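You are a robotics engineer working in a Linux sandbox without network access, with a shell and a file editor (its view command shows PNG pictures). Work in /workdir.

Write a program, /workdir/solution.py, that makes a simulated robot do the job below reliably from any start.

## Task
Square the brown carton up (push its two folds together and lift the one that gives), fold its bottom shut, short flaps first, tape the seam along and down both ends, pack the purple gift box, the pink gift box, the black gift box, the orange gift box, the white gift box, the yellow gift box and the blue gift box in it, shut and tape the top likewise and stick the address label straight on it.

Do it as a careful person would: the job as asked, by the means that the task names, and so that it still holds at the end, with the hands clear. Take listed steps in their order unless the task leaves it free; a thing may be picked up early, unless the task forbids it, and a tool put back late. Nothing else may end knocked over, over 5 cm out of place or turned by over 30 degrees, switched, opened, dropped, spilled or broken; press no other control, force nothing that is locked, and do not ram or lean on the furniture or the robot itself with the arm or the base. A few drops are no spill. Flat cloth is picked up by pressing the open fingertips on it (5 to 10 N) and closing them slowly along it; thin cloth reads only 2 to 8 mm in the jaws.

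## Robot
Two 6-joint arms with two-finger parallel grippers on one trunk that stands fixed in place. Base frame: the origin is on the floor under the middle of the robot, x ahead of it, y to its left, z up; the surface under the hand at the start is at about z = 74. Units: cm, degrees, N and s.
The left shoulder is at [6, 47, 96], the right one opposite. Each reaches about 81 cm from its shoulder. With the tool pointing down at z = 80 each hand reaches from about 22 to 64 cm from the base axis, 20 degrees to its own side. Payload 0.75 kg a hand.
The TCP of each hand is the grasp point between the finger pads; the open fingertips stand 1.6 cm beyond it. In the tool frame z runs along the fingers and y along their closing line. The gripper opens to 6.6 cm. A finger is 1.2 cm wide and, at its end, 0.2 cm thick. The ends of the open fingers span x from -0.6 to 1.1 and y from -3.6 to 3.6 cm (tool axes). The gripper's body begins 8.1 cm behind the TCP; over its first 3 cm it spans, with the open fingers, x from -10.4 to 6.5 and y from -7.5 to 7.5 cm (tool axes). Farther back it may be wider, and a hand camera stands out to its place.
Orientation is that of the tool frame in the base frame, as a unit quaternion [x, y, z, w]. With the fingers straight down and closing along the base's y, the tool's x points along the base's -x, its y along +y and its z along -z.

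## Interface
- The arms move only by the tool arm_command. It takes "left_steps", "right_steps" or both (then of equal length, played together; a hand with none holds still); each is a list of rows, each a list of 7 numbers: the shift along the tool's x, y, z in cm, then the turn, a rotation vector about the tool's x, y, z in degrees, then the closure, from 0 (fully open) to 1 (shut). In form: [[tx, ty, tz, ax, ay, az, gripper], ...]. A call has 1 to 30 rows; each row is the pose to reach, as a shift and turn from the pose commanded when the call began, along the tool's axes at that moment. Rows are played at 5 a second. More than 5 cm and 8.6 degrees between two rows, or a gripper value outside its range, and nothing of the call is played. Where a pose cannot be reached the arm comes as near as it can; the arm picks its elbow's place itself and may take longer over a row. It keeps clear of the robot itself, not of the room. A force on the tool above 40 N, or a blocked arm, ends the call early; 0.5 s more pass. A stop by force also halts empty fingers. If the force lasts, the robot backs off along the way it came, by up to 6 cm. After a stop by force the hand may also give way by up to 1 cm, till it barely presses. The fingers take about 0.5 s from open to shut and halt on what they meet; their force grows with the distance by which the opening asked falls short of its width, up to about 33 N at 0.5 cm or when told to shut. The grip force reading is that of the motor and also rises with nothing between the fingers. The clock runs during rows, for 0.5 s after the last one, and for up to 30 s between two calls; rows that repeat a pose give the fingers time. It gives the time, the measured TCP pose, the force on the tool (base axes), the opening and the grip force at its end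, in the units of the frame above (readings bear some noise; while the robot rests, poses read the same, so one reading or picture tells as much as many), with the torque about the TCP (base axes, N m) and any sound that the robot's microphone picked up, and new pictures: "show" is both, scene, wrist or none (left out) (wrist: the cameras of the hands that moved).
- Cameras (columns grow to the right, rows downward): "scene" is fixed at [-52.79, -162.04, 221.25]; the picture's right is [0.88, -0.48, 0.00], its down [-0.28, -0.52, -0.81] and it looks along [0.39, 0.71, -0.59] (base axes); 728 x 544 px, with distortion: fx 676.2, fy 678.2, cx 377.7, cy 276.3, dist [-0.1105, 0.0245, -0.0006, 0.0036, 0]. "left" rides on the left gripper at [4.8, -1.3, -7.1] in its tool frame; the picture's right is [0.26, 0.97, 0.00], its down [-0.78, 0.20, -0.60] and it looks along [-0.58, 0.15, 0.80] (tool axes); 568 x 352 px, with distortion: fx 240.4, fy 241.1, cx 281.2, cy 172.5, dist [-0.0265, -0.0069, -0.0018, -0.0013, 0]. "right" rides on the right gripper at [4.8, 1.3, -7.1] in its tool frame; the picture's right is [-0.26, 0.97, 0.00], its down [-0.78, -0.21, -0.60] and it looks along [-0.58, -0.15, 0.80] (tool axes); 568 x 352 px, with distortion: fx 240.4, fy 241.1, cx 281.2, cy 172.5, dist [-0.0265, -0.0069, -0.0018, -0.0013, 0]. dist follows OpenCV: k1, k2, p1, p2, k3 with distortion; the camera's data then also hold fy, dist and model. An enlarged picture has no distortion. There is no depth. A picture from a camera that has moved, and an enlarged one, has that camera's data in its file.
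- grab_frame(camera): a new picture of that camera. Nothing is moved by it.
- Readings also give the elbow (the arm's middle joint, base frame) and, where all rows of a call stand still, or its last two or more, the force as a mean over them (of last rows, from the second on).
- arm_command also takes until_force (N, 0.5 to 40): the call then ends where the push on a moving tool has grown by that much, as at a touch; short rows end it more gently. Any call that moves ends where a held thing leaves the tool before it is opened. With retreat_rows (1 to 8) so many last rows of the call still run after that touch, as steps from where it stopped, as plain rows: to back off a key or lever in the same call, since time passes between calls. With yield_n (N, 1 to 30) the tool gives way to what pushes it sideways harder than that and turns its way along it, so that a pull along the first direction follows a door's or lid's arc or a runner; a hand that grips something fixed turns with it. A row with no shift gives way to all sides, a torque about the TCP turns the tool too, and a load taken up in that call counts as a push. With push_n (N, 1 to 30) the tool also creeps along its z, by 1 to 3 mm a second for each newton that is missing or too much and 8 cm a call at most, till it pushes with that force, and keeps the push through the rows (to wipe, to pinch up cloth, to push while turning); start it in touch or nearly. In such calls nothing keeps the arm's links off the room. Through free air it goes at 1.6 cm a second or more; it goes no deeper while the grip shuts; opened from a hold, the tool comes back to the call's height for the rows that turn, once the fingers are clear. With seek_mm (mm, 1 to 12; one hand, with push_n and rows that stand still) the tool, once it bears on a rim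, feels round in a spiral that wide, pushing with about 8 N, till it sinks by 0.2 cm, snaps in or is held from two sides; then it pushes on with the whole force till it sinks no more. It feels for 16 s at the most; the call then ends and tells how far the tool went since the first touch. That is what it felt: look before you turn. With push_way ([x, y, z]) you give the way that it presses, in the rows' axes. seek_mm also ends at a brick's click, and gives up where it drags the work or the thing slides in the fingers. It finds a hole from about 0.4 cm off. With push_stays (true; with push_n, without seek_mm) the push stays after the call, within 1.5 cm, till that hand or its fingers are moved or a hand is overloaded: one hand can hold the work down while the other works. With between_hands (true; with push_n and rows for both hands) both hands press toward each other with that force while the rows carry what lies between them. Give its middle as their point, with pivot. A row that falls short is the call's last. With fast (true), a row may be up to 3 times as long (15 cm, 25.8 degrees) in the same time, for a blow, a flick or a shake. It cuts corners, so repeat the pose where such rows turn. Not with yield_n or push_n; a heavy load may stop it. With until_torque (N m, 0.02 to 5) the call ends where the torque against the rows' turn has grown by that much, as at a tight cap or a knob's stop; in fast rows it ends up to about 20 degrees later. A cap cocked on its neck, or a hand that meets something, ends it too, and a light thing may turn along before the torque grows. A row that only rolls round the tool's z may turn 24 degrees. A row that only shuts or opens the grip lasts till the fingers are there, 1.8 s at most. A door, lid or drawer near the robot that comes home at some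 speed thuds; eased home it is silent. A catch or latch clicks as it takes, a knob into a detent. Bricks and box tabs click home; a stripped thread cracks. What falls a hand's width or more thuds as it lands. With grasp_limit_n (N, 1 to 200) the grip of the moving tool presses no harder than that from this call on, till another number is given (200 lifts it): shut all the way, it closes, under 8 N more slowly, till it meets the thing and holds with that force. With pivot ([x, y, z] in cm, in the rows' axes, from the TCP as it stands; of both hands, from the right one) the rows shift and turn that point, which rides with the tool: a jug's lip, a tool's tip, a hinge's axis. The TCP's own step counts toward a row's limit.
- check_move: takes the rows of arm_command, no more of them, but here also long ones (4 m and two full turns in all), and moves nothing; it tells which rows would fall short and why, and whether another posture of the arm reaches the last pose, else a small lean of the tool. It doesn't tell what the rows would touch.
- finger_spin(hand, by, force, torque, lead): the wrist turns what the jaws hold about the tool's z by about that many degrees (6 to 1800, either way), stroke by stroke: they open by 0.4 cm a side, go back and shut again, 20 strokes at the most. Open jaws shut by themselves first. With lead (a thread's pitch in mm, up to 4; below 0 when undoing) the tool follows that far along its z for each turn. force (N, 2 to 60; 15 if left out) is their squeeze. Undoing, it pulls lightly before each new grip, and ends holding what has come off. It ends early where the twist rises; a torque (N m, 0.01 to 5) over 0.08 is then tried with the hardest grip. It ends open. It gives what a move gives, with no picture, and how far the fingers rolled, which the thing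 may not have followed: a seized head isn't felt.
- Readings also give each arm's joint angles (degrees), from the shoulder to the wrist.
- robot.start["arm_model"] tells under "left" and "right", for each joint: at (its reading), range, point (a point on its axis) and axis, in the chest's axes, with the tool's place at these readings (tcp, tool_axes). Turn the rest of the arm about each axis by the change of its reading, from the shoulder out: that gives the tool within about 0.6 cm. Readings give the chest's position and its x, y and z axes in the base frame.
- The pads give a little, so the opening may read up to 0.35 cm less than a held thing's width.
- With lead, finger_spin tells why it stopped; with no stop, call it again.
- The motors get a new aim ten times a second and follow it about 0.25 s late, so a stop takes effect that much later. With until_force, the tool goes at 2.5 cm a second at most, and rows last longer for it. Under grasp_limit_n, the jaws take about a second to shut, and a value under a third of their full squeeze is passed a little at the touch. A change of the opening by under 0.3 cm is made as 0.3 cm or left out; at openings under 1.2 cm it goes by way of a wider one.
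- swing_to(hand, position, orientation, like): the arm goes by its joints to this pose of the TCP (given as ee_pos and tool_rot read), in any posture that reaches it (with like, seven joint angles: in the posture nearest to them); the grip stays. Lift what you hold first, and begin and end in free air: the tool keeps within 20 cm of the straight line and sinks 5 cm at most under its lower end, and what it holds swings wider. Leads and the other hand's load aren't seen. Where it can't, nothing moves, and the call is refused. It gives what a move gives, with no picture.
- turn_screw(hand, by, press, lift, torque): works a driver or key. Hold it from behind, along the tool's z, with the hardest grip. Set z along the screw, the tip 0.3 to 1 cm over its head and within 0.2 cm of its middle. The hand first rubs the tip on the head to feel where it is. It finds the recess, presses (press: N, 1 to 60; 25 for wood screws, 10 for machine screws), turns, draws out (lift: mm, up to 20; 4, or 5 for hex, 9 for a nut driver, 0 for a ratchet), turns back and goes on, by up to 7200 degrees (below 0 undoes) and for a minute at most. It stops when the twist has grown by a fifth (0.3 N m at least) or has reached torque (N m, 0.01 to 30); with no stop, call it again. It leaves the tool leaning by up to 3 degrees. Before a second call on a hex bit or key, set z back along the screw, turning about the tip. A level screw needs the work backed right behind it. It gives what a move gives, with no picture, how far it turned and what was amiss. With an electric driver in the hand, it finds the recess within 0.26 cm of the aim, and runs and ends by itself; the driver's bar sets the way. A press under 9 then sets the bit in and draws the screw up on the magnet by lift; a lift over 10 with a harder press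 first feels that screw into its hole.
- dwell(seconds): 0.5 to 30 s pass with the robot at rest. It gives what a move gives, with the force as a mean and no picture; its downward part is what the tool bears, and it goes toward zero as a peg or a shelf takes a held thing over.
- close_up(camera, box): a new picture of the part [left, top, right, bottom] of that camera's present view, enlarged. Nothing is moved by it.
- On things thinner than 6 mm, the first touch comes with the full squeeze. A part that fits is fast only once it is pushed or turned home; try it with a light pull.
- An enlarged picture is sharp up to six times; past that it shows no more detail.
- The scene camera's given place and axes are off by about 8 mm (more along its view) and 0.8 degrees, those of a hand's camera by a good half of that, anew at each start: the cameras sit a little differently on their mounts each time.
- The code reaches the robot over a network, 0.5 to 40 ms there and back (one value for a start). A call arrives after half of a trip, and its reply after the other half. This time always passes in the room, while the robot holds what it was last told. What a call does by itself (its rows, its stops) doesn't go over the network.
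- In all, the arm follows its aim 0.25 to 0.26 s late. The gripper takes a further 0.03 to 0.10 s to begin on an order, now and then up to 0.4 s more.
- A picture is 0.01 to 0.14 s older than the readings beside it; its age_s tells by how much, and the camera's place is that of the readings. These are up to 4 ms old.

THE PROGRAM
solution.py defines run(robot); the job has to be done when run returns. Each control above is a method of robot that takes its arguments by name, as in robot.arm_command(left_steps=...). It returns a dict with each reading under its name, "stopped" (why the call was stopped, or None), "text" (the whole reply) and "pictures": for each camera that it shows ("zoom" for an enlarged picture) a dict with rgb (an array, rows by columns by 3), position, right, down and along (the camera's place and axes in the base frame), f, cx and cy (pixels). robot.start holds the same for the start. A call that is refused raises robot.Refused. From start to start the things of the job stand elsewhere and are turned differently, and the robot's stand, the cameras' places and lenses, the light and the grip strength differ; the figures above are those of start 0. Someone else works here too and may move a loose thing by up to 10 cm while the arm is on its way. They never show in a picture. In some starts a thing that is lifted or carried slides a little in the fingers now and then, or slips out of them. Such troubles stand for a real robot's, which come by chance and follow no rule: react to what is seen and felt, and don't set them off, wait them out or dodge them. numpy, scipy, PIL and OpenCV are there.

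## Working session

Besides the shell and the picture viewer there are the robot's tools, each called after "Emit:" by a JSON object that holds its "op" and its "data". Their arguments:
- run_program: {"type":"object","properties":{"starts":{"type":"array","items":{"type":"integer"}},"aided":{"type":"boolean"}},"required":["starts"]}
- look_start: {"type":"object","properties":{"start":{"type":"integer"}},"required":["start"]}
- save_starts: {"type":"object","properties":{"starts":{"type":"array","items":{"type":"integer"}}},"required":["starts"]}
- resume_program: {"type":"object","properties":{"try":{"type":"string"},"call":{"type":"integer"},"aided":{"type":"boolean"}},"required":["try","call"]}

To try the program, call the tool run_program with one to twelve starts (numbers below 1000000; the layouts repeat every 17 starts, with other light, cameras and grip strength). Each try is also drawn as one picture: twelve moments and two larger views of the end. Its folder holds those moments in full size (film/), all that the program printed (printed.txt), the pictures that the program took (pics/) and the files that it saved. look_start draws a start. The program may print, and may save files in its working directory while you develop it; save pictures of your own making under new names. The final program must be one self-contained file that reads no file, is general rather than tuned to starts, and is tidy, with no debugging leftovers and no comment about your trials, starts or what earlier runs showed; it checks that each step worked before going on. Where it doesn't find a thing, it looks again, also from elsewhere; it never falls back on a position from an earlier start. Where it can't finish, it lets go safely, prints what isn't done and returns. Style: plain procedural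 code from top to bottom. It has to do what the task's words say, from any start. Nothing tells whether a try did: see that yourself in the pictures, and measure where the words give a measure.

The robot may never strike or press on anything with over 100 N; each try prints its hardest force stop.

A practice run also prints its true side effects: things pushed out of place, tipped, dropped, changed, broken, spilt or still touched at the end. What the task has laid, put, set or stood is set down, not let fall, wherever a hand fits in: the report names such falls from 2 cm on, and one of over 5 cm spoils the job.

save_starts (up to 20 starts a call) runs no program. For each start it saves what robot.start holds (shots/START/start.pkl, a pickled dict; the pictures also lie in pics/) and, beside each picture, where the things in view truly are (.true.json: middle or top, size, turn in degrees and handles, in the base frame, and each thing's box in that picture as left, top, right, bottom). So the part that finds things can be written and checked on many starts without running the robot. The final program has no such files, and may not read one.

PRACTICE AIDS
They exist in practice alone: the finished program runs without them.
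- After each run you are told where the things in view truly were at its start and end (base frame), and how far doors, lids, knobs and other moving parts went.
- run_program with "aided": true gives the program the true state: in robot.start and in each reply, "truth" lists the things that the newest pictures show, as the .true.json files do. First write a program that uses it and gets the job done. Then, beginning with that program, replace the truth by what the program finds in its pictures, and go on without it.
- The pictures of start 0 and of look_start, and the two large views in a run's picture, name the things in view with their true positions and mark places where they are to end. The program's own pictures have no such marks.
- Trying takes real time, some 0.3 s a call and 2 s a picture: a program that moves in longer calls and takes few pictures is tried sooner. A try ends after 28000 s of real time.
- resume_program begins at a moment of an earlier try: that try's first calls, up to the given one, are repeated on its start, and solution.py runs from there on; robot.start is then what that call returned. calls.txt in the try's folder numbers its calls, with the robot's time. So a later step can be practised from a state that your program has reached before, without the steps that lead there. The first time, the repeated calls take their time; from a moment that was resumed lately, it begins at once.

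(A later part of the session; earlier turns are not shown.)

```bash
cd /workdir; cat src/vision.py src/shapes.py
```

```text
# ---------------------------------------------------------------- pictures and solids

MOUNT = {}


def view_of(picture, hand=None):
    """A picture with its camera, and how far off the arms are in each part of it."""
    view = dict(rgb=picture["rgb"], tone=np.sqrt(cv2.GaussianBlur(picture["rgb"].astype(np.float32), (0, 0), 0.7)), hand=hand,
                given=pose(picture["position"], np.column_stack([picture["right"], picture["down"], picture["along"]])),
                focal=vec(picture["f"], picture.get("fy", picture["f"])), centre=vec(picture["cx"], picture["cy"]),
                dist=np.asarray(picture.get("dist", np.zeros(5)), float), motors=hand and motor_angles(hand))
    view["eye"] = eye_of(view)
    balls = np.vstack([arm_balls(side, joints(side)) for side in HANDS])
    centres, grid = balls[:, :3] - view["eye"][:3, 3], np.indices(view["rgb"][::4, ::4].shape[:2])[::-1]
    ranges = np.linalg.norm(centres, axis=1)
    ahead = rays(view, grid.reshape(2, -1).T * 4 + 1.5) @ centres.T
    hit = (ahead > 0) & (ranges ** 2 - ahead ** 2 < balls[:, 3] ** 2) & (ranges > balls[:, 3] + 2.5)
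    view["arms"] = np.where(hit, ahead, 999).min(1).reshape(grid.shape[1:])
    return view


def eye_of(view):
    """Where the camera of this view truly was, as far as is known."""
    hand = view["hand"]
    if hand is None:
        return MOUNT["scene"] @ view["given"]
    return arm_frames(hand, view["motors"] + STATE[hand]["offsets"])[2] @ MOUNT[hand]


def mount_cameras():
    MOUNT["scene"] = np.eye(4)
    for hand in HANDS:
        s = SIDE[hand]
        MOUNT[hand] = pose((4.8, -1.3 * s, -7.1), tool_axes((-0.576, 0.153 * s, 0.803), (-0.776, 0.205 * s, -0.596)))


def project(view, points):
    local = apply(inv(view["eye"]), np.atleast_2d(points))
    x, y = np.clip(local[:, :2] / np.maximum(local[:, 2:], 0.1), -1.7, 1.7).T
    k1, k2, p1, p2, k3 = view["dist"]
    r2 = x * x + y * y
    gain = 1 + r2 * (k1 + r2 * (k2 + r2 * k3))
    bent = np.column_stack([x * gain + 2 * p1 * x * y + p2 * (r2 + 2 * x * x), y * gain + p1 * (r2 + 2 * y * y) + 2 * p2 * x * y])
    return bent * view["focal"] + view["centre"]


def rays(view, pixels):
    matrix = np.array([[view["focal"][0], 0, view["centre"][0]], [0, view["focal"][1], view["centre"][1]], [0, 0, 1]])
    flat = cv2.undistortPoints(np.asarray(pixels, float).reshape(-1, 1, 2), matrix, view["dist"])[:, 0]
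    lines = np.column_stack([flat, np.ones(len(flat))]) @ view["eye"][:3, :3].T
    return lines / np.linalg.norm(lines, axis=1)[:, None]


def sight(view, points):
    """The pixels of these points, and which of them lie in the picture and clear of the arms."""
    pixels, offsets = project(view, points), np.atleast_2d(points) - view["eye"][:3, 3]
    size = vec(*view["rgb"].shape[1::-1])
    inside = (pixels > 3).all(1) & (pixels < size - 4).all(1) & (offsets @ view["eye"][:3, 2] > 1)
    pixels = pixels * inside[:, None]
    return pixels, inside & (np.linalg.norm(offsets, axis=1) < view["arms"][pixels[:, 1].astype(int) // 4, pixels[:, 0].astype(int) // 4])


def sample(image, pixels):
    grid = pixels.reshape(-1, pixels.shape[-2], 2).astype(np.float32)
    values = cv2.remap(image, grid[..., 0], grid[..., 1], cv2.INTER_LINEAR, borderMode=cv2.BORDER_REPLICATE)
    return values.reshape(pixels.shape[:-1] + image.shape[2:])


def faces_of(solid):
    """Outward normals and offsets: the sides, then the lower and the upper face."""
    low, high = solid
    cap = np.cross(low[1] - low[0], low[2] - low[1])
    normals = np.vstack([np.cross(np.roll(low, -1, 0) - low, high - low), -cap, cap])
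    normals /= np.linalg.norm(normals, axis=1)[:, None]
    return normals, (normals * np.vstack([low, low[0], high[0]])).sum(1)


def hidden(points, eye, solids, skin=0.06):
    """Which points lie behind these solids."""
    out = np.zeros(len(points), bool)
    for solid in solids:
        normals, offsets = faces_of(solid)
        start, rate = normals @ eye - offsets + skin, (points - eye) @ normals.T
        cross = -start / np.where(np.abs(rate) < 1e-9, 1e-9, rate)
        enter = np.where(rate < 0, cross, 0).max(1)
        out |= np.maximum(enter, 0) < np.where(rate >= 0, cross, 1).min(1).clip(max=1)
    return out


def edge_marks(solids, view, spacing, others=()):
    """Marks along the edges that show: the two corners (counted through all solids) that each lies between, and how far along."""
    eye, marks, first = view["eye"][:3, 3], [], 0
    for solid in solids:
        normals, offsets = faces_of(solid)
        seen, k = normals @ eye > offsets, solid.shape[1]
        for i in range(k):
            j = (i + 1) % k
            for a, b, shows in ((i, j, seen[i] or seen[k]), (k + i, k + j, seen[i] or seen[k + 1]),
                                (j, k + j, seen[i] != seen[j] if k > 8 else seen[i] or seen[j])):
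                if shows:
                    marks.append((first + a, first + b))
        first += 2 * k
    corners, pairs = corners_of(solids), np.array(marks)
    lengths = np.linalg.norm(project(view, corners[pairs[:, 0]]) - project(view, corners[pairs[:, 1]]), axis=1)
    counts = np.clip(np.round(lengths / spacing), lengths > spacing / 4, 40).astype(int)
    pairs, shares = np.repeat(pairs, counts, 0), np.concatenate([(np.arange(n) + 0.5) / max(n, 1) for n in counts])
    points = marked(corners, (pairs, shares))
    keep = ~hidden(points, eye, list(solids) + list(others))
    return pairs[keep], shares[keep]


def corners_of(solids):
    return np.concatenate([solid.reshape(-1, 3) for solid in solids])


def marked(corners, marks, further=0.0):
    pairs, shares = marks
    return corners[pairs[:, 0]] + (shares[:, None] + further) * (corners[pairs[:, 1]] - corners[pairs[:, 0]])


def edge_profiles(view, corners, marks, reach):
    """For each mark its pixel, the edge's normal there, and the colour contrast at steps along that normal."""
    pixels = project(view, marked(corners, marks))
    along = project(view, marked(corners, marks, 0.01)) - pixels
    along /= np.maximum(np.linalg.norm(along, axis=1), 1e-9)[:, None]
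    normals, steps = along[:, ::-1] * (1, -1), np.arange(-reach - 1, reach + 1.01, 0.5)
    lines = pixels[:, None] + normals[:, None] * steps[None, :, None]
    tones = sum(sample(view["tone"], lines + along[:, None] * k) for k in (-1.5, 0, 1.5)) / 3
    return pixels, normals, steps[1:-1], np.linalg.norm(tones[:, 2:] - tones[:, :-2], axis=2)


def match_edges(view, corners, marks, reach):
    """For each mark the nearest strong edge in the picture: a pixel on it, its normal and how much it counts."""
    pixels, normals, steps, contrast = edge_profiles(view, corners, marks, reach)
    peaks = (contrast[:, 1:-1] >= contrast[:, 2:]) & (contrast[:, 1:-1] >= contrast[:, :-2])
    merit = peaks * np.sqrt(contrast[:, 1:-1]) * np.exp(-0.7 * (steps[1:-1] / reach) ** 2)
    best, rows = merit.argmax(1) + 1, np.arange(len(pixels))
    before, peak, after = (contrast[rows, best + k] for k in (-1, 0, 1))
    shift = steps[best] + np.clip(0.25 * (before - after) / np.minimum(before - 2 * peak + after, -1e-6), -0.5, 0.5)
    return pixels + normals * shift[:, None], normals, np.clip((peak - 0.12) / 0.4, 0, 1) * (merit.max(1) > 0)


def improve(misses, x, start, spread, trust, widths):
    """One robust step of least squares from x, with `start` and `spread` as what is known beforehand.
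    Returns the new numbers, their standard errors and the misses that are left."""
    miss = misses(x)
    slopes = np.column_stack([(misses(x + 0.01 * step) - miss) / 0.01 for step in np.diag(spread)])
    change = np.zeros(len(x))
    for width in widths:
        weights = trust / (1 + ((miss + slopes @ change) / width) ** 2) ** 2 / 4
        stiffness = slopes.T @ (slopes * weights[:, None]) + np.eye(len(x))
        change = -np.linalg.solve(stiffness, slopes.T @ (weights * miss) + (x - start) / spread)
    return x + change * spread, np.sqrt(np.diag(np.linalg.inv(stiffness))) * spread, miss + slopes @ change


def fit_edges(views, model, start, spread, reaches=(8, 5, 3, 2), spacing=7, others=(), ties=list):
    """Moves the numbers of a model till its edges lie on those in the views. `model` gives the solids, and may move the
    views' cameras; `ties` gives further misses. Returns the numbers, their standard errors and the share of the marks that found an edge."""
    x, spread = np.array(start, float), np.asarray(spread, float)
    eyes = [view["eye"] for view in views]
    for reach in reaches:
        solids, found = model(x), []
        corners = corners_of(solids)
        for view, eye in zip(views, eyes):
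            placed = dict(view, eye=eye)
            marks = edge_marks(solids, placed, spacing, others)
            seen = sight(placed, marked(corners, marks))[1]
            if seen.any():
                marks = marks[0][seen], marks[1][seen]
                found.append((view, marks, *match_edges(placed, corners, marks, reach)))
        if not found:
            return x, spread, 0.0

        def misses(numbers):
            moved = corners_of(model(numbers))
            return np.concatenate([((project(view, marked(moved, marks)) - pixels) * normals).sum(1)
                                   for view, marks, pixels, normals, _ in found] + [ties()])

        trust = np.concatenate([item[4] for item in found] + [np.ones(len(ties()))])
        widths = np.geomspace(max(reach, 3 * np.median(np.abs(misses(x)))), max(0.7, reach / 5), 7)
        x, errors, left = improve(misses, x, start, spread, trust, widths)
        model(x)
        eyes = [view["eye"] for view in views]
    return x, errors, np.mean((np.abs(left) < 1.2) & (trust > 0.3))


def edge_maps(tone, slack):
    """How strong an edge there is within `slack` pixels, from 0 to 255, for each of eight directions across it."""
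    dx, dy = (cv2.Sobel(cv2.GaussianBlur(tone, (0, 0), 0.6), -1, *order) / 8 for order in ((1, 0), (0, 1)))
    xx, xy, yy = (np.einsum("ijk,ijk->ij", a, b) for a, b in ((dx, dx), (dx, dy), (dy, dy)))
    across = [np.sqrt(np.abs(xx * c * c + 2 * xy * c * s + yy * s * s))
              for c, s, _ in (heading(22.5 * k).tolist() for k in range(8))]
    clear = (np.maximum(across[k] - 1.5 * across[k - 4] - 0.03, 0) for k in range(8))
    kernel = cv2.getStructuringElement(cv2.MORPH_ELLIPSE, (2 * slack + 1,) * 2)
    return np.array([cv2.GaussianBlur(cv2.dilate((255 * c / (c + 0.15)).astype(np.uint8), kernel), (0, 0), 0.5 * slack + 0.3) for c in clear])


def sectors_of(along):
    return np.round(np.arctan2(along[:, 0], -along[:, 1]) / np.pi * 8).astype(int) % 8


def scale_at(view, point):
    """Pixels to a centimetre at this point."""
    return view["focal"][0] / max(5.0, (point - view["eye"][:3, 3]) @ view["eye"][:3, 2])


def edge_scores(view, maps, solids, moves, spacing, others):
    """For each of these shifts of the solids, the summed strength of the picture's edges at theirs; and the number of marks."""
    corners = corners_of(solids)
    marks = edge_marks(solids, view, spacing, others)
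    points = marked(corners, marks)
    sectors = sectors_of(project(view, marked(corners, marks, 0.01)) - project(view, points))
    pixels, seen = sight(view, (points + moves[:, None]).reshape(-1, 3))
    columns, rows = np.round(pixels).astype(int).T
    strengths = maps[np.tile(sectors, len(moves)), rows, columns] / 255
    return ((strengths - 0.2) * seen).reshape(len(moves), -1).sum(1), len(points)


def disc(reach, step):
    line = np.arange(-np.floor(reach / step), np.floor(reach / step) + 1) * step
    return np.array([(x, y, 0) for x in line for y in line if np.hypot(x, y) <= reach])


def search(views, model, guesses, reach, step=0.4, others=()):
    """Tries each guess at the model's numbers, shifted over the table within reach. Gives the best numbers and their score."""
    moves, shapes, sums, counts = disc(reach, step), [model(*guess) for guess in guesses], 0.0, 1.0
    for view in views:
        pixels = step * scale_at(view, shapes[0][0][1, 0])
        maps = edge_maps(view["tone"], int(round(pixels / 2)))
        scores = [edge_scores(view, maps, solids, moves, max(5.0, 2 * pixels), others) for solids in shapes]
        sums, counts = sums + np.array([score for score, _ in scores]), counts + np.array([[count] for _, count in scores])
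    k, m = np.unravel_index(np.argmax(sums / counts), sums.shape)
    return vec(*(guesses[k][:2] + moves[m, :2]), *guesses[k][2:]), (sums / counts)[k, m]


def varied(numbers, index, changes):
    return [numbers + change * np.eye(len(numbers))[index] for change in changes]


def nudge(numbers):
    """The pose of a shift and a rotation vector."""
    return pose(numbers[:3], from_rotvec(numbers[3:6]))


def flat_pose(x, y, yaw, z=TABLE):
    return pose((x, y, z), rot_z(yaw))


# ---------------------------------------------------------------- the things

GIFT = vec(5.0, 5.0, 3.8)
ROLLER, ROLL, HANDLE = vec(14.15, -5.1, 0.0), vec(3.67, 0.92, 0.0), vec(-8.9, -1.72, 0.0)


def gift_pose(x, y, yaw, tipped=False, rise=0.0):
    """The middle of a gift box's underside; a tipped box lies on its side, with its top toward -y."""
    return flat_pose(x, y, yaw, TABLE + rise) @ (pose((0, GIFT[2] / 2, GIFT[1] / 2), rot_x(90)) if tipped else np.eye(4))


def gift_at(B):
    return [block(B, GIFT * (-0.5, -0.5, 0), GIFT * (0.5, 0.5, 1))]


def gift_solids(*place):
    return gift_at(gift_pose(*place))


def flat_solids(x, y, yaw):
    """The flat carton about the middle of the long wall that it lies on: x toward its right fold."""
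    T = flat_pose(x, y, yaw)
    return [block(T, (5.25, -13.65, 1.0), (29.1, 13.65, 1.37)),
            block(T @ pose((-12, 0, 0.55), rot_y(-2)), (-0.1, -13.3, -0.17), (16.75, 13.3, 0.17))]


def gun_solids(T):
    """The tape gun about its middle: x from the handle to the roller, z along the roll's axis, away from the side plate."""
    angles = np.radians(np.arange(16) // 4 * 90 + np.tile((10, 35, 55, 80), 4))
    ring = np.column_stack([np.cos(angles), np.sin(angles)])
    handle = prism(T @ pose(HANDLE, np.roll(np.eye(3), 1, 0)), 0.7 * ring + np.sign(ring) * (0.45, 0.9), -6.35, 6.35)
    plate = prism(T, [(-3.8, -3.1), (9.6, -4.55), (9.6, -1.5), (3.7, 2.6), (-3.8, 2.25)], -2.9, -2.65)
    return [handle, drum(T, ROLL, 5.4, -2.4, 2.4), drum(T, ROLL, 3.78, 2.3, 2.42), drum(T, ROLLER, 1.2, -2.6, 2.6, 16), plate]


def gun_pose(x, y, yaw, pitch=0.0, roll=0.0, rise=0.0):
    """The middle of the tape gun. It belongs on its side plate; the last three numbers tell how it lies after a fall."""
    return flat_pose(x, y, yaw, TABLE + 2.9 + rise) @ pose((0, 0, 0), rot_y(pitch) @ rot_x(roll))


def lying_gun_solids(*place):
    return gun_solids(gun_pose(*place))


def feeder_solids(x, y, yaw):
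    """The feeder, and the label that it offers toward its -y."""
    T = flat_pose(x, y, yaw)
    return [block(T, (-5.9, -5.0, 0), (5.9, 5.8, 7.3)), block(T, (-3.8, -8.3, 7.48), (3.8, 3.1, 7.5))]


def easel_solids(x, y, yaw):
    return [block(flat_pose(x, y, yaw) @ pose((0, 0, 0), rot_y(28.5)), (0, -21.1, 0), (0.3, 21.1, 30.3))]
```

```bash
cd /workdir; cat src/survey.py
```

```text
# ---------------------------------------------------------------- looking and finding

GIFTS = ("purple", "pink", "black", "orange", "white", "yellow", "blue")
MODELS = dict({name: gift_solids for name in GIFTS}, carton=flat_solids, gun=lying_gun_solids, feeder=feeder_solids, easel=easel_solids)
PLACES, GUN = {}, {}
GREY = vec(-0.18, 0.28)
TINTS = dict(purple=(0.19, 0.86, -0.3), pink=(0.18, 0.42, 0.2), black=(-0.15, 0.27, -1.0), orange=(0.42, -0.55, -0.25),
             white=(-0.19, 0.3, 0.4), yellow=(-0.13, -0.6, 0.2), blue=(-0.4, 0.8, -0.1))
OUTLINES = dict(gun=(5.0, range(-180, 180, 4), 1.0), feeder=(7.4, range(-180, 180, 4), 0.95), carton=(1.1, range(-130, -49, 2), 0.7))
RIG_SPREAD = vec(0.8, 0.8, 1.5, 0.9, 0.9, 0.9, *[0.4, 0.4, 0.6, 2.0, 2.0, 2.2, 0.6, 0.4, 0.3, 0.4, 0.4, 0.7, 0.6, 0.6, 0.6] * 2)
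CELL = 0.25
PLAN = np.stack(np.meshgrid(np.arange(16, 84, CELL), np.arange(-66, 60, CELL), [0.0], indexing="ij"), -1)[:, :, 0]


def look(hand):
    return view_of(call("grab_frame", camera=hand)["pictures"][hand], hand)


def zoom(point, radius):
    """An enlarged picture of the scene camera around this point."""
    whole = dict(STATE["scene"], eye=eye_of(STATE["scene"]))
    size = vec(*whole["rgb"].shape[1::-1])
    half = np.minimum(size / size[1] * radius * scale_at(whole, point), size / 2 - 1)
    middle = np.clip(project(whole, point)[0], half, size - 1 - half)
    box = np.round([middle - half, middle + half]).astype(int).ravel().tolist()
    return view_of(call("close_up", camera="scene", box=box)["pictures"]["zoom"])


def peek(hand, target, bearing=0.0, tilt=15.0, roll=0.0, distance=30.0):
    """Aims the hand's camera at the target, leaning `tilt` toward a bearing counted from the shoulder's, if it can, and takes a picture."""
    outward = bearing_of(target - SHOULDER[hand])
    ways = []
    for share, more, further in [(s, m, f) for s, m in ((1, 0), (0.6, 0), (0.6, 15), (0.3, 30), (0, 45)) for f in (0, -5, 6)]:
        along = unit(lean(heading(outward + bearing * SIDE[hand]), tilt * share) + heading(outward) * np.tan(np.radians(more)))
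        point = MOUNT[hand][:3, 3] + unit((-0.25, 0, 1)) * (distance + further)
        ways.append([put(point, target, facing(hand, target, along, roll * SIDE[hand]))])
    merit, _, _, q = rate(hand, ways, reach=8.0, gap=BERTH)
    if merit > 0:
        travel(hand, q)
    return look(hand)


def stand_aside(hand, points):
    """Parks the arm where it hides the fewest of these points from the scene camera."""
    eye, gaps = eye_of(STATE["scene"])[:3, 3], gauge(hand)
    lines = (points - eye) / np.linalg.norm(points - eye, axis=1)[:, None]

    def cost(q):
        balls = arm_balls(hand, q)
        centres = balls[:, :3] - eye
        covered = ((centres ** 2).sum(1) - (lines @ centres.T) ** 2 < balls[:, 3] ** 2).any(1)
        return covered.mean() + sweep(joints(hand), q) / 2000

    parks = [vec(waist, shoulder, pitch - shoulder, 0, 175 - pitch, 0) for waist in (-30, -10, 10, 35)
             for shoulder in (-50, -25, 0) for pitch in (60, 80, 100)]
    travel(hand, min((q for q in parks if gaps(q).min() > BERTH), key=cost, default=joints(hand)))


def landmarks(view):
    """The lines of sight, in the camera's frame, of small features in the picture, and a code for each."""
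    grey = cv2.createCLAHE(2.0, (4, 4)).apply(cv2.cvtColor(view["rgb"], cv2.COLOR_RGB2GRAY))
    free = cv2.resize(cv2.erode((view["arms"] > 900).astype(np.uint8), None), grey.shape[::-1], interpolation=cv2.INTER_NEAREST)
    points, codes = cv2.SIFT_create(900, contrastThreshold=0.02, enable_precise_upscale=True).detectAndCompute(grey, free)
    return rays(dict(view, eye=np.eye(4)), [point.pt for point in points]), np.sqrt(codes / codes.sum(1)[:, None])


def crossings(views, pairs, lines):
    """For pairs of lines of sight: by how many pixels they miss each other, how far out, and where."""
    eyes, focals = (np.array(values)[pairs] for values in zip(*[(view["eye"], min(view["focal"][0], 600)) for view in views]))
    ways, base = np.einsum("nkij,nkj->nki", eyes[..., :3, :3], lines), eyes[:, 1, :3, 3] - eyes[:, 0, :3, 3]
    across = np.cross(ways[:, 0], ways[:, 1])
    sines = np.linalg.norm(across, axis=1) + 1e-9
    ranges = np.einsum("nki,ni->nk", np.cross(base[:, None], ways[:, ::-1]), across) / sines[:, None] ** 2
    gaps = (base * across).sum(1) / sines / (np.linalg.norm(ranges / focals, axis=1) + 1e-9)
    return gaps, ranges, eyes[:, 0, :3, 3] + ranges[:, :1] * ways[:, 0]


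def pair_up(views):
    """The features that two views share: the numbers of the views, and the two lines of sight."""
    marks, found = [landmarks(view) for view in views], []
    for i, (lines, codes) in enumerate(marks):
        for j, (other_lines, other_codes) in enumerate(marks[:i] if views[i]["hand"] else []):
            unlike = 1 - codes @ other_codes.T
            best, least = unlike.argmin(1), np.partition(unlike, 1, axis=1)
            sure = (least[:, 0] < 0.64 * least[:, 1]) & (unlike.argmin(0)[best] == np.arange(len(codes)))
            found += [(i, j, *lines[k], *other_lines[best[k]]) for k in np.flatnonzero(sure)]
    pairs, lines = np.array(found)[:, :2].astype(int), np.array(found)[:, 2:].reshape(-1, 2, 3)
    gaps, ranges, points = crossings(views, pairs, lines)
    keep = (np.abs(gaps) < 40) & (ranges > 8).all(1) & (np.abs(points - (55, -10, 88)) < (50, 100, 35)).all(1)
    return pairs[keep], lines[keep]


def rig(views, errors):
    """Puts these errors of the scene camera, the arms and their cameras into force."""
    mount_cameras()
    MOUNT["scene"] = STATE["scene"]["given"] @ nudge(errors[:6]) @ inv(STATE["scene"]["given"])
    for hand, numbers in zip(HANDS, errors[6:36].reshape(2, 15)):
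        STATE[hand]["offsets"], MOUNT[hand] = numbers[:6], MOUNT[hand] @ nudge(numbers[9:])
        SHOULDER[hand] = SHOULDER_PLAN * (1, SIDE[hand], 1) + numbers[6:9]
    for view in views:
        view["eye"] = eye_of(view)


def plan_edges(views, height, others, cells):
    """The edges that the views agree on at this height over the table, on a part of the plan."""
    points, sums, weights = PLAN[cells] + (TABLE + height) * UP, 0.0, 3.0
    for view in views:
        pixels, seen = sight(view, points.reshape(-1, 3))
        coarse = points[::3, ::3]
        behind = hidden(coarse.reshape(-1, 3), view["eye"][:3, 3], others, skin=-0.3).reshape(coarse.shape[:2])
        seen = seen.reshape(points.shape[:2]) & ~behind.repeat(3, 0).repeat(3, 1)[:len(points), :points.shape[1]]
        offsets = view["eye"][:3, 3] - points
        sharpness = np.minimum(view["focal"][0] * offsets[..., 2] / (offsets ** 2).sum(2), 5).astype(np.float32)
        weight = cv2.erode(seen.astype(np.uint8), np.ones((7, 7))) * sharpness ** 2
        sums = sums + edge_maps(sample(view["tone"], pixels.reshape(points.shape[:2] + (2,))), 1) * weight
        weights = weights + weight
    return sums / weights / 255


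def spot(views, model, height, yaws, others, near=(50, 0), reach=70, count=1):
    """The likeliest places of a thing, by the outline of its top faces at about this height; each with its score."""
    rims = [(a, b) for solid in model(0, 0, 0) for a, b in zip(solid.reshape(-1, 3), np.roll(solid, -1, 1).reshape(-1, 3))
            if abs(a[2] - TABLE - height) + abs(b[2] - TABLE - height) < 1.6]
    marks = np.array([(a + (b - a) * (k + 0.5) / n, b - a) for a, b in rims for n in [int(np.ceil(np.linalg.norm(b - a) / 0.9))] for k in range(n)])
    rim = int(np.linalg.norm(marks[:, 0, :2], axis=1).max() / CELL) + 2
    middle = (np.asarray(near[:2]) - PLAN[0, 0, :2]) / CELL
    cells = tuple(slice(max(0, int(m - reach / CELL) - rim), int(m + reach / CELL) + rim) for m in middle)
    maps = np.pad(plan_edges(views, height, others, cells), ((0, 0), (rim, rim), (rim, rim)))
    rows, columns = PLAN[cells].shape[:2]
    best, headings = np.zeros((rows, columns)), np.zeros((rows, columns))
    for yaw in yaws:
        points, along = (marks @ rot_z(yaw).T).transpose(1, 0, 2)
        scores = sum(maps[sector, i:i + rows, j:j + columns]
                     for sector, (i, j, _) in zip(sectors_of(along[:, 1::-1]), np.round(points / CELL).astype(int) + rim)) / len(marks)
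        best, headings = np.maximum(best, scores), np.where(scores > best, yaw, headings)
    best[np.linalg.norm(PLAN[cells][..., :2] - near[:2], axis=2) > reach] = 0
    found = []
    for _ in range(count):
        cell = np.unravel_index(best.argmax(), best.shape)
        found.append((vec(*PLAN[cells][cell][:2], headings[cell]), best[cell]))
        best[np.linalg.norm(PLAN[cells] - PLAN[cells][cell], axis=2) < 4] = 0
    return found


def seeing(views, point, others):
    """The views that show this point best."""
    views = [view for view in views if sight(view, point)[1][0] and not hidden(point[None], view["eye"][:3, 3], others)[0]]
    return sorted(views, key=lambda view: -scale_at(view, point) * unit(view["eye"][:3, 3] - point)[2])[:6]


def tints_at(view, points):
    """Redness, blueness and lightness at those of these points that show, and whether each is free of glare."""
    pixels, seen = sight(view, points)
    colours = view["tone"][pixels[seen, 1].round().astype(int), pixels[seen, 0].round().astype(int)] ** 2
    logs = np.log(colours + 4)
    return np.column_stack([logs[:, 0] - logs[:, 1], logs[:, 2] - logs[:, 1], logs.mean(1)]), colours.max(1, initial=0) < 250


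def is_brown(tints):
    return (tints[:, 0] > 0.03) & (tints[:, 1] < -0.12)


def gift_tint(views, place, others):
    """The tint of a gift box, set against the table's."""
    T, found, weights = gift_pose(*place), [], []
    skin = [rot_z(90 * k) @ point for k in range(4) for point in ((1.8, 1.8, 3.8), (1.9, 0, 3.8), (2.5, -1.3, 2.4), (2.5, 1.3, 2.4))]
    for view in views:
        points = apply(T, skin)
        tints, fair = tints_at(view, points[~hidden(points, view["eye"][:3, 3], gift_solids(*place) + list(others))])
        table = tints_at(view, PLAN[30:200:8, 56:-56:8].reshape(-1, 3) + TABLE * UP)[0]
        brown = table[is_brown(table)]
        found.append(tints - (np.median(brown, 0) if len(brown) > 10 else vec(0.2, -0.35, 5.0)))
        weights.append(0.15 + fair)
    return np.average(np.vstack(found), 0, np.concatenate(weights))


def unlikeness(tint, colour):
    """How far a tint is from the colour, which may show paler or deeper."""
    hue, light = np.array(TINTS[colour][:2]) - GREY, TINTS[colour][2]
    depth = np.clip((tint[:2] - GREY) @ hue / (hue @ hue), 0.6, 1.6)
    off = (tint[:2] - GREY - depth * hue) / (0.07 + 0.1 * depth * np.linalg.norm(hue))
    return np.sqrt(off @ off + ((tint[2] - light) / 0.35) ** 2)


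def find_gifts(views, names, others, near=(50, 0), reach=70, lies=((),)):
    """The places of those of these gift boxes that show. A lie may tell that a box is tipped and, in the carton, how high it is."""
    fits, boxes = [], []
    for lie in lies:
        model = lambda *place: gift_solids(*place, *lie)
        top = model(0, 0, 0)[0][..., 2].max()
        for rough, score in spot(views, model, top - TABLE, range(0, 180 if any(lie[:1]) else 90, 6), others, near, reach, len(names) + 5):
            best = seeing(views, vec(*rough[:2], top + 0.1), others)
            if best and score > 0.25 and in_carton(rough) == (len(lie) > 1):
                place, _, share = fit_edges(best, lambda x: model(*x), rough, (1, 1, 10), (4, 3, 2), others=others)
                fits.append((vec(*place, *lie), score + share, gift_tint(best, (*place, *lie), others)))
    for fit in sorted(fits, key=lambda fit: -fit[1]):
        boxes += [fit] * all(np.linalg.norm(fit[0][:2] - box[0][:2]) > 3 for box in boxes)
    merits = np.array([[score - 0.12 * unlikeness(tint, name) for _, score, tint in boxes] + [0.8] * len(names) for name in names])
    return {names[i]: boxes[k][0] for i, k in zip(*linear_sum_assignment(merits, maximize=True)) if k < len(boxes)}


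def find(views, name, others, near=(50, 0), reach=70, yaws=None):
    """The place of the tape gun, the feeder, the flat carton or the easel, or None."""
    height, turns, least = OUTLINES[name]
    found = []
    for rough, score in spot(views, MODELS[name], height, yaws or turns, others, near, reach, 3):
        place, _, share = fit_edges(views, lambda x: MODELS[name](*x), rough, (1, 1, 5), (4, 3, 2), others=others)
        found.append((score + share, place, score))
    merit, place, _ = max(found, key=lambda item: item[0])
    return place if merit > least else None


def gun_colours(view):
    """How red and how orange each pixel is, from 0 to 1."""
    logs = np.log(view["tone"].reshape(-1, 3) ** 2 + 4)
    tints = logs[:, ::2] - logs[:, 1:2]
    red, blue = (tints - (np.median(tints[is_brown(tints)], 0) if is_brown(tints).any() else (0.2, -0.35))).T
    redness = np.clip((red - 0.25) / 0.25, 0, 1) * np.clip(blue / 0.15 + 1, 0, 1)
    orangeness = np.clip((red - 0.5 * blue - 0.15) / 0.2, 0, 1) * (1 - redness)
    return cv2.GaussianBlur(np.column_stack([redness, orangeness]).reshape(view["rgb"].shape[:2] + (2,)), (0, 0), 2)


def colour_scores(views, maps, points, kinds):
    """For each row of points, how well the views show them red (kind 0) or orange (kind 1)."""
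    total = 0.0
    for view, colours in zip(views, maps):
        pixels, seen = sight(view, points.reshape(-1, 3))
        columns, rows = pixels.astype(int).T
        total = total + seen * (colours[rows, columns, np.tile(kinds, len(points))] - 0.3)
    return (total.reshape(points.shape[:2]) / len(views) - (points[..., 2] < TABLE - 0.5)).mean(1)


def gun_by_colour(views, maps, handles, lie):
    """The two poses of the tape gun that suit its colours best, with their scores; the search begins from this lie and these places of the handle."""
    red = [HANDLE + (x, y, z) for x in (-5.8, -2, 2, 5.8) for y in (-0.8, 0.8) for z in (-1.2, 1.2)]
    rim = [ROLL + 4.8 * heading(angle) + z * UP for angle in (30, 60, 90, 120, 150, 250, 290) for z in (-1.9, 1.9)]
    orange = rim + [ROLLER + (x, y, z) for x, y in ((0, 1), (-3, 4.6)) for z in (-1.9, 1.9)]
    skin, kinds, chance = np.array(red + orange) - HANDLE, [0] * len(red) + [1] * len(orange), np.random.default_rng(0)
    rated = lambda places, turns: colour_scores(views, maps, places[:, None] + skin @ turns.transpose(0, 2, 1), kinds)
    places, turns = handles.repeat(30, 0), np.array([gun_pose(0, 0, 12 * k, *lie)[:3, :3] for k in range(30)] * len(handles))
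    best = np.argsort(-rated(places, turns))[:12]
    for step in np.geomspace(1.5, 0.2, 14):
        tries = step * chance.normal(size=(12, 40, 6)) * (np.arange(40) > 0)[:, None]
        places = (places[best, None] + tries[..., :3]).reshape(-1, 3)
        turns = turns[best].repeat(40, 0) @ from_rotvec(tries[..., 3:].reshape(-1, 3) * (12, 5, 5))
        scores = rated(places, turns)
        best = scores.reshape(-1, 40).argmax(1) + 40 * np.arange(12)
    return [(pose(places[k], turns[k]) @ pose(-HANDLE), scores[k]) for k in best[np.argsort(-scores[best])[:2]]]


def find_fallen_gun(views, others):
    """The place of the tape gun, however it has come to lie, or None."""
    maps, fits = [gun_colours(view) for view in views], []
    cells = (PLAN[::5, ::5].reshape(-1, 1, 3) + np.arange(TABLE + 1, TABLE + 25, 1.25)[:, None] * UP).reshape(-1, 3)
    handles = cells[np.argsort(-colour_scores(views, maps, cells[:, None], [0]))[:300]]
    for lie in ((0, 0), (0, 180), (3, 90), (50, -90), (-20, -90)):
        for G, score in gun_by_colour(views, maps, handles, lie):
            for _ in range(2):
                numbers, _, share = fit_edges(views, lambda x: gun_solids(G @ nudge(x)), np.zeros(6), (1, 1, 1, 15, 6, 6), (12, 7, 4, 2), others=others)
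                G = G @ nudge(numbers)
            fits.append((share, score, G))
    share, score, G = max(fits, key=lambda fit: fit[0] + 3 * fit[1])
    place = vec(*G[:2, 3], *Rotation.from_matrix(G[:3, :3]).as_euler("ZYX", degrees=True), G[2, 3] - TABLE - 2.9)
    print("fallen", place.round(1), " ".join("%.2f/%.2f" % fit[:2] for fit in sorted(fits, key=lambda fit: -fit[0] - 3 * fit[1])[:4]))
    return None if share < 0.5 or score < 0.05 else place[:3] if (np.abs(place[3:]) < (6, 10, 1.2)).all() else place


def find_things(views):
    """Notes the places of the things that show, the large ones first, since they hide the others."""
    rough = search(views, easel_solids, varied(vec(68, -4, 0), 2, range(-24, 25, 4)), 16, 1.5)[0]
    rough = search(views, easel_solids, varied(rough, 2, range(-3, 4)), 2, 0.5)[0]
    PLACES.clear()
    PLACES["easel"] = fit_edges(views, lambda x: easel_solids(*x), rough, (1, 1, 3))[0]
    for name in ("feeder", "gun", "carton"):
        others = solids_at(PLACES) + stand_solids()
        PLACES.update(find_gifts(views, GIFTS, others) if name == "carton" else {})
        place = find(views, name, others)
        PLACES.update({} if place is None else {name: place})


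def solids_at(places):
    return [solid for name, place in places.items() for solid in MODELS[name](*place)]


def calibrate(views):
    """Learns how the arms and the cameras are off from what the views share, finds the things, and fits all of it at once."""
    errors = np.zeros(36)
    rig(views, errors)
    pairs, lines = pair_up(views)

    def misses(numbers):
        rig(views, numbers)
        return crossings(views, pairs, lines)[0]

    def model(numbers):
        rig(views, numbers)
        PLACES.update(zip(list(PLACES), numbers[36:].reshape(-1, 3)))
        return solids_at(PLACES)

    for width in (20, 12, 8, 5, 3, 2, 1.5, 1, 1):
        errors = improve(misses, errors, np.zeros(36), RIG_SPREAD, 2 / (width ** 2 + 1), [width] * 4)[0]
    rig(views, errors)
    find_things(views)
    places = np.concatenate(list(PLACES.values()))
    return fit_edges(views, model, np.concatenate([errors, places]), np.concatenate([RIG_SPREAD, [3, 3, 5] * len(PLACES)]),
                     (4, 3, 2, 2), others=stand_solids(), ties=lambda: crossings(views, pairs, lines)[0])[2]


def front_edge(views):
    """How far ahead of the robot the table's top begins."""
    rows = PLAN[:90:2, 160:-160:8] + TABLE * UP
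    brown = [np.concatenate([is_brown(tints_at(view, row[~hidden(row, view["eye"][:3, 3], stand_solids() + solids_at(PLACES))])[0])
                             for view in views]) for row in rows]
    balance = np.cumsum([0.0] + [0.5 - row.mean() if len(row) else 0.0 for row in brown])
    return rows[0, 0, 0] + 2 * CELL * balance.argmax()


def note(name, place):
    """Notes where a thing is, for the eyes and for the arms."""
    PLACES[name] = place
    ROOM[name] = MODELS[name](*place)
    if name == "gun":
        G = gun_pose(*place)
        ROOM[name] = [block(G, (-15.4, -3, -2.9), (-2, -0.4, 1.7)), block(G, (9, -6.4, -2.9), (15.4, -0.5, 2.7))]
        ROOM[name] += [block(G @ pose(ROLL, rot_z(30 * k)), (-5.3, -1.5, -2.9), (5.3, 1.5, 2.5)) for k in range(6)]
    if name == "easel":
        ROOM[name].append(block(flat_pose(*place), (7, -21, 0), (15, 21, 13)))


def survey():
    """Looks at the table from many sides, finds everything and learns how the arms and cameras are off."""
    STATE["scene"] = view_of(STATE["robot"].start["pictures"]["scene"])
    ROOM["unseen"] = [block(np.eye(4), (10, -90, 70), (90, 60, TABLE + 8)), block(pose((57, 0, TABLE), rot_y(26)), (0, -38, 0), (20, 28, 32))]
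    for hand in HANDS:
        stand_aside(hand, PLAN[28:228:16, 46:-30:16].reshape(-1, 3) + TABLE * UP)
    views = [view_of(call("grab_frame", camera="scene")["pictures"]["scene"])]
    views += [zoom(vec(x, y, TABLE + 2), 23) for x, y in ((42, 35), (42, 0), (50, -38))]
    styles = ((0, 5, 0), (0, 25, -60), (70, 35, 70), (150, 25, 100), (-60, 30, 20), (-70, 30, -100), (0, 25, 0), (100, 35, -70))
    spots = dict(left=((30, 36), (50, 42), (36, 28), (42, 32), (52, 18), (40, 10), (38, 0), (34, 14)),
                 right=((32, -46), (62, -42), (44, -42), (48, -46), (56, -18), (42, -14), (38, -4), (36, -20)))
    for hand in HANDS:
        park = joints(hand)
        views += [peek(hand, vec(*spot_, TABLE + 2), *style) for spot_, style in zip(spots[hand], styles)]
        travel(hand, park)
    for more in ((), ((64, 40), (70, -42), (26, 20), (26, -30)), ((70, 25), (56, -55), (40, 50), (28, -2), (56, 5))):
        for hand in HANDS:
            park = joints(hand)
            views += [peek(hand, vec(x, y, TABLE + 2), tilt=25) for x, y in more if y * SIDE[hand] > 0]
            travel(hand, park) if more else None
        if calibrate(views) > 0.4 and len(PLACES) == len(MODELS):
            break
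    else:
        raise Trouble("could not make out the %s" % (", ".join(name for name in MODELS if name not in PLACES) or "table"))
    del ROOM["unseen"]
    STATE["edge"] = front_edge(views)
    for name, place in PLACES.items():
        note(name, place)
    GUN["home"] = PLACES["gun"]
    for hand in HANDS:
        swing(hand, joints(hand))
```

```bash
cd /workdir; cat src/gifts.py src/carton.py
```

```text
# ---------------------------------------------------------------- gift boxes

GIFT_SQUEEZE = 16
SLOPES = (0, -15, 15, -30, 30, -42, 42, -52)


def lying_about(but=()):
    """The solids of the things on the table, which may hide something."""
    return solids_at({name: place for name, place in PLACES.items() if name not in but}) + stand_solids()


def look_around(hand, point, reach, style):
    """Further views of a place: by this hand, and by the scene camera with the arms out of its way, as far as they are free."""
    views = [peek(hand, point, *style, distance=33)]
    if in_carton(point, reach - 3):
        views += [peek(hand, carton_now()[:3, 3], style[0] + bearing, tilt, distance=36) for bearing, tilt in ((0, 3), (70, 18), (-70, 18))]
    for arm in HANDS:
        if reach > 15 and not STATE[arm]["busy"]:
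            views.append(peek(arm, point, -style[0], 20, distance=40))
            stand_aside(arm, point + disc(12, 6))
    return views + [zoom(point, reach + 5)]


def gifts_near(views, name, reach, carton, fallen):
    """The places of the loose gift boxes around where this one was. After a fall it may lie on its side, or in the carton."""
    was, lies = PLACES[name][:2], {tuple(PLACES[name][3:])}
    loose = [gift for gift in GIFTS if gift in PLACES and np.hypot(*(PLACES[gift][:2] - was)) < reach + 3]
    lies |= {tuple(PLACES[gift][3:]) for gift in loose} | ({(), (1,)} if fallen else set())
    if fallen and in_carton(was, reach):
        lies |= {(tipped, 4 * BOARD + layer * GIFT[2]) for tipped in (0, 1) for layer in range(3)}
    packed = [gift for gift in GIFTS if gift not in PLACES and max(map(len, lies)) > 1]
    found = find_gifts(views, loose + packed, lying_about(but=loose) + carton, was, reach, sorted(lies))
    return {gift: found[gift] for gift in loose if gift in found}


def find_again(hand, name, views, fallen=False):
    """Finds a thing where it was or near there; failing that it looks from elsewhere. Tells how far it has moved."""
    was, carton = PLACES[name][:2], sum((ROOM.get(part, []) for part in SHELL), [])
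    for reach, style in ((2.0, None), (13, None), (15, (0, 10, 0)), (20, (70, 30, 60)), (70, (-70, 30, -60)))[2 * fallen:]:
        if style:
            views = views + look_around(hand, vec(*was, TABLE + 2), reach, style)
        if name in GIFTS:
            found = gifts_near(views, name, reach, carton, fallen or reach > 15)
        elif name == "gun" and (fallen or reach > 15):
            found = {name: find_fallen_gun(views, lying_about(but=[name]) + carton) if reach > 15 else None}
        else:
            found = {name: find(views, name, lying_about(but=[name]) + carton, was, reach)}
        if found.get(name) is not None:
            for thing, place in found.items():
                note(thing, place)
            return np.hypot(*(PLACES[name][:2] - was))
    raise Trouble("the %s is not to be found" % title(name))


def still_there(hand, name, views):
    """Looks once more at a thing that the hand is poised over, and tells if it has stayed within 2 cm of its place."""
    poised = STATE[hand]["q"]
    if find_again(hand, name, views) > 2.0:
        return False
    if STATE[hand]["q"] is not poised:
        travel(hand, poised)
    return True


def title(name):
    return name + " gift box" if name in GIFTS else dict(gun="tape gun", feeder="label feeder").get(name, name)


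def gift_grip(slope, quarter, twist=0.0):
    """The tool's pose on a gift box, in the box's frame; the hand leans by `slope` to the side of its camera."""
    return put((0.25, 0, 0.8), (0, 0, GIFT[2] - 1.2), rot_z(90 * quarter + twist) @ rot_y(180 + slope))


def from_above(T, height):
    return [shifted(T, height * UP), T]


def grasp_ways(name, slope, twist=0):
    """The ways to a gift box, along the fingers, and up. A grip that is askew by `twist` turns the box on by as much before it rises."""
    x, y, yaw, *lie = PLACES[name]
    ways, depth = [], 8.0 * in_carton((x, y))
    for quarter, turned in [(quarter, turned) for quarter in range(4) for turned in (0, 180)[:1 + any(lie[:1])]]:
        T, last = (gift_pose(x, y, yaw + turned + more, *lie) @ gift_grip(slope, quarter, twist) for more in (0, twist))
        ways.append([shifted(T, UP - (6 + depth) * T[:3, 2]), shifted(T, 0.5 * UP - 2.5 * T[:3, 2]), T, last, shifted(last, 7 * UP - depth * T[:3, 2])])
    return ways


def held_gift(hand, expected):
    """The pose of the gift box in the tool's frame, as the hand's camera shows it; None if the hand holds none."""
    if not 3.2 < opening(hand) < 5.6:
        return None
    T, view = at(hand), look(hand)
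    held = lambda x: pose((x[0], 0, x[1])) @ expected @ pose((0, 0, 0), turn(expected[1, :3], x[2]))
    numbers, _, share = fit_edges([view], lambda x: gift_at(T @ held(x)), (0, 0, 0), (0.6, 0.5, 6), (20, 12, 7, 4, 3))
    return held(numbers) if share > 0.25 else expected


def close_on(hand, name, slope, twist=0):
    """Shuts the hand on a gift box, and gives its way; None if the box has been moved or is in the fingers' way."""
    fingers(hand, 0.0)
    set_out(hand, grasp_ways(name, slope, twist), [name], gap=0.8)
    if not still_there(hand, name, [look(hand)]):
        return None
    way = min(grasp_ways(name, slope, twist), key=lambda way: np.linalg.norm(rotvec(goal(hand)[:3, :3].T @ way[0][:3, :3])))
    if move(**{hand: way[:3]}, cm=1.5) and lag(hand)[2] < 0.9:
        fingers(hand, 1.0, 5, grasp_limit_n=GIFT_SQUEEZE)
        return way
    move(**{hand: way[0]})
    find_again(hand, name, [], fallen=True)
    return None


def take_gift(hand, name, slope):
    """Picks the gift box up, and gives its pose in the tool's frame; None if it does not sit squarely in the fingers."""
    way = close_on(hand, name, slope)
    if way is None:
        return None
    if 3.2 < opening(hand) < 5.15:
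        move(**{hand: way[4]})
        K = held_gift(hand, inv(gift_grip(slope, 0)))
        if K is not None:
            STATE[hand]["held"] = np.array([(*apply(K, (x, y, z)), 1.2) for x in (-1.5, 1.5) for y in (-1.5, 1.5) for z in (1.1, 2.7)])
            STATE[hand]["gift"] = name, K
            del PLACES[name], ROOM[name]
            return K
    let_go(hand, 0.0)
    find_again(hand, name, [], fallen=True)
    return None


def turn_gift(hand, name, slope, twist):
    """Turns a gift box where it stands with a grip that is askew, which is too weak to carry it by."""
    way = close_on(hand, name, slope, twist)
    if way is not None:
        move(**{hand: shifted(way[3], 0.2 * UP)}, degrees=3)
        let_go(hand, 0.0)
        PLACES[name] = PLACES[name] + twist * (np.arange(len(PLACES[name])) == 2)
        find_again(hand, name, [look(hand)])


def let_go(hand, closure, rise=8.0):
    fingers(hand, closure)
    STATE[hand].update(held=np.zeros((0, 4)), load=None, gift=None)
    move(**{hand: shifted(goal(hand), rise * UP)}, cm=2.0)


def ways_down(hand, B):
    return [from_above(shifted(B, UP), 6)]


def setting_ways(hand, K, B, approach):
    """The tool's ways to set a gift box down at B, whichever side comes first; `approach` gives the box's, to 1 cm above."""
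    return [[P @ pose((0, 0, 0), rot_z(90 * quarter)) @ inv(K) for P in way] for way in approach(hand, B) for quarter in range(4)]


def set_gift(hand, name, K, B, approach):
    """Sets the held gift box down at this pose. Tells if it stayed in the hand till then; if not, it is looked for."""
    merit, number, way, q = rate(hand, setting_ways(hand, K, B, approach), reach=8, gap=0.8)
    if merit < -1.2:
        raise Trouble("the %s hand cannot set the %s down" % (hand, title(name)))
    STATE[hand]["halted"] = B
    travel(hand, q)
    seen = held_gift(hand, K)
    if seen is not None:
        way = [T @ K @ inv(seen) for T in way]
        if move(**{hand: way}, cm=1.5):
            T = shifted(way[-1], -lag(hand).clip(-0.5, 0.5) * (1, 1, 0))
            move(**{hand: shifted(T, -1.35 * UP)}, cm=0.6)
    kept = opening(hand) > 3.2
    let_go(hand, 0.1, 3.5)
    move(**{hand: [T for T in way[::-1] if T[2, 3] > goal(hand)[2, 3]]})
    if not kept:
        print("LOST", name)
        PLACES[name] = vec(*STATE[hand]["halted"][:2, 3], 0)
        find_again(hand, name, [], fallen=True)
    return kept


def free_spots(hand, name, busy):
    """Places on the table that are free and handy for this hand, the nearest first."""
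    spots = PLAN[::8, ::8].reshape(-1, 3) + TABLE * UP
    room = ruler(blocks_but((name, "table")) + busy)(np.column_stack([spots + 6 * UP, np.full(len(spots), 3.0)])).min(0)
    out = np.linalg.norm((spots - SHOULDER[hand])[:, :2], axis=1)
    good = (room > 4.5) & (spots[:, 0] > STATE["edge"] + 5) & (out > 26) & (out < 56) & (np.abs(spots[:, 1]) < 53)
    cost = np.linalg.norm(spots[:, :2] - PLACES[name][:2], axis=1) + 3 * np.maximum(out - 46, 0) - 3 * np.minimum(room, 7)
    return spots[good][np.argsort(cost[good])]


def hand_for(name):
    return HANDS[int(PLACES[name][1] < -0.8)]


def roomiest_grip(name):
    """The hand, the slope and the twist with the most room at this gift box. Slopes beyond the usual ones take a tipped box from above."""
    def merit(grip):
        hand, slope, twist = grip
        room = rate(hand, grasp_ways(name, slope, twist), (name, other(hand)), gap=0.8)[0]
        return min(room, 0.6 if slope in SLOPES else 0.2) - abs(slope) / 500

    hands, tipped = HANDS if in_carton(PLACES[name]) else [hand_for(name)], any(PLACES[name][3:4])
    for hand in hands:
        fingers(hand, 0.0)
    square_ = max(((hand, slope, 0) for hand in hands for slope in SLOPES + (75, 90, 105, -75, -90, -105) * tipped), key=merit)
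    if tipped or merit(square_) > -0.1:
        return square_
    return max([square_] + [(hand, slope, twist) for hand in hands for slope in SLOPES for twist in (12, -12, 20, -20)], key=merit)


def move_aside(name, busy):
    """Puts a gift box upright on a free and handy place, off these blocks. One that lies on its side where the hand
    has no room to lean is first brought out as it lies."""
    for attempt in range(7):
        hand, slope, twist = roomiest_grip(name)
        if rate(hand, grasp_ways(name, slope, twist), [name], gap=0.8)[0] < 0.5:
            stand_aside(other(hand), vec(*PLACES[name][:2], TABLE)[None])
        if twist:
            turn_gift(hand, name, slope, twist)
            continue
        lies = [(0,)] if slope in SLOPES else [(-45, 1), (-135, 1)]
        places = [vec(*spot_[:2], bearing_of(spot_ - SHOULDER[hand]) + yaw, *tipped) for spot_ in free_spots(hand, name, busy)[:40] for yaw, *tipped in lies]
        grips = [gift_pose(*place) @ gift_grip(slope if slope in SLOPES else min(SLOPES), quarter) for place in places for quarter in range(4)]
        room, number = rate(hand, [from_above(T, 7) for T in grips], [name])[:2]
        if room < 0:
            raise Trouble("there is no room for the %s" % title(name))
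        K = take_gift(hand, name, slope)
        if K is not None and set_gift(hand, name, K, gift_pose(*places[number // 4]), ways_down):
            note(name, places[number // 4])
            find_again(hand, name, [look(hand)])
            if len(PLACES[name]) == 3:
                return
    raise Trouble("could not move the %s" % title(name))


# ---------------------------------------------------------------- the opened carton

# Its frame: x along the seam, toward the right arm; z toward the flaps that are being worked on.
HALF, SHORT_HINGE, FLAP, BOARD = vec(12.15, 8.7, 5.05), 4.7, 8.6, 0.175
TOP = HALF[2] + BOARD
FLAPS = dict(near=Y, far=-Y, lefthand=X, righthand=-X)
SHELL = ("walls", *FLAPS)
CARTON = dict(lying=True, bottom=False, taped=False, numbers=np.zeros(8))


def upright_pose(x, y, yaw):
    return flat_pose(x, y, yaw, TABLE + HALF[2] + (BOARD if CARTON["bottom"] else FLAP))


def carton_pose(x, y, yaw, shear=0.0):
    """The middle of the carton. Lying, it is placed by the wall that it lies on."""
    if CARTON["lying"]:
        return flat_pose(x, y, yaw) @ pose(rot_y(shear) @ UP * HALF[1] + BOARD * UP, rot_x(90))
    return upright_pose(x, y, yaw)


def carton_now():
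    return carton_pose(*CARTON["numbers"][:4])


def in_carton(place, margin=0.0):
    """Tells if the carton stands on its bottom and this place lies within its walls."""
    inside = np.abs(apply(inv(carton_now()), (*place[:2], TABLE))[:2]) < HALF[:2] + margin
    return CARTON["bottom"] and not CARTON["lying"] and inside.all()


def hinge_of(flap, shear=0.0):
    """The frame of a flap's crease in the carton's frame, with y inward; and half its length."""
    inward, skew = FLAPS[flap], rot_z(-shear)
    if inward[1]:
        return pose(-skew @ inward * HALF[1] + HALF[2] * UP, tool_axes(UP, inward)), HALF[0]
    return pose(-inward * HALF[0] + SHORT_HINGE * UP, tool_axes(UP, skew @ inward)), HALF[1]


def carton_parts(x, y, yaw, shear, *angles):
    C, parts = carton_pose(x, y, yaw, shear), dict(walls=[])
    for flap, angle in zip(FLAPS, angles):
        H, half = hinge_of(flap, shear)
        parts[flap] = [block(C @ H @ pose((0, 0, 0), rot_x(-angle)), (0.25 - half, -BOARD, 0), (half - 0.25, BOARD, FLAP))]
        parts["walls"].append(block(C @ H, (-half, -BOARD, -2 * H[2, 3] - FLAP * (not CARTON["bottom"])), (half, BOARD, 0)))
    if CARTON["bottom"]:
        parts["walls"].append(block(C, -HALF - (0, 0, BOARD), HALF * (1, 1, -1) + (0, 0, 3 * BOARD)))
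    return parts


def carton_solids(*numbers):
    return sum(carton_parts(*numbers).values(), [])


def index_of(name):
    return 3 + ("shear", *FLAPS).index(name)


def expect(**changes):
    """Notes what has been done to the carton: its place (x, y, yaw), its shear or the angles of its flaps."""
    numbers = CARTON["numbers"].copy()
    for name, value in changes.items():
        numbers[slice(3) if name == "place" else index_of(name)] = value
    CARTON["numbers"] = numbers
    ROOM.update(carton_parts(*numbers))


def angle_of(flap):
    return CARTON["numbers"][index_of(flap)]


def fit_carton(views, reach, unsure):
    """The carton's numbers as the views show them, and the share of its edges that are met. `unsure` gives ranges of angles."""
    numbers, others = CARTON["numbers"], lying_about() + [block(carton_now(), (-13, -2.4, TOP), (13, 2.4, TOP + 0.2))] * CARTON["taped"]
    turns = np.linspace(-3, 3, 7) * reach ** 0.8 if reach < 10 else np.linspace(-42, 42, 15)
    numbers = search(views, carton_solids, varied(numbers, 2, turns), reach, max(0.6, reach / 9), others)[0]
    for name, (low, high) in unsure.items():
        index = index_of(name)
        numbers = search(views, carton_solids, varied(numbers, index, np.arange(low, high + 1, 4) - numbers[index]), 1.0 * (index == 3), 0.5, others)[0]
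    return fit_edges(views, lambda x: carton_solids(*x), numbers, (1, 1, 3, 4, 6, 6, 6, 6), (7, 5, 3, 2), others=others)[::2]


def inspect(reach=3.0, instead=(), **unsure):
    """Looks at the carton with all cameras and notes how it stands: about as expected, or else in one of the other states."""
    states, fits = [dict(CARTON), *instead], []
    for bearing, tilt, further in ((0, 35, reach), (50, 30, 12.0), (-50, 30, 20.0)):
        middle = carton_now()[:3, 3] + 3 * UP
        views = [peek(hand, middle, bearing, tilt, distance=36) for hand in HANDS] + [zoom(middle, 22 + further)]
        for state in states:
            CARTON.update(state)
            fits.append((*fit_carton(views, further, unsure), state))
        numbers, share, state = max(fits, key=lambda fit: fit[1])
        print("inspect", numbers.round(1), [round(fit[1], 2) for fit in fits])
        CARTON.update(dict(state, numbers=numbers) if share > 0.38 else states[0])
        expect()
        if share > 0.5:
            break
    if share <= 0.38:
        raise Trouble("the carton is not as it should be")
    return views


def glance(view, **unsure):
    """Notes how the carton has shifted, from this view and the scene camera's. Gives both."""
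    views = [view, zoom(carton_now()[:3, 3], 26)]
    for reach in (3.0, 12.0):
        numbers, share = fit_carton(views, reach, unsure)
        print("glance", numbers.round(1), round(share, 2))
        if share > 0.35:
            expect(place=numbers[:3], **{name: numbers[index_of(name)] for name in unsure})
            return views
    return inspect(**unsure)
```

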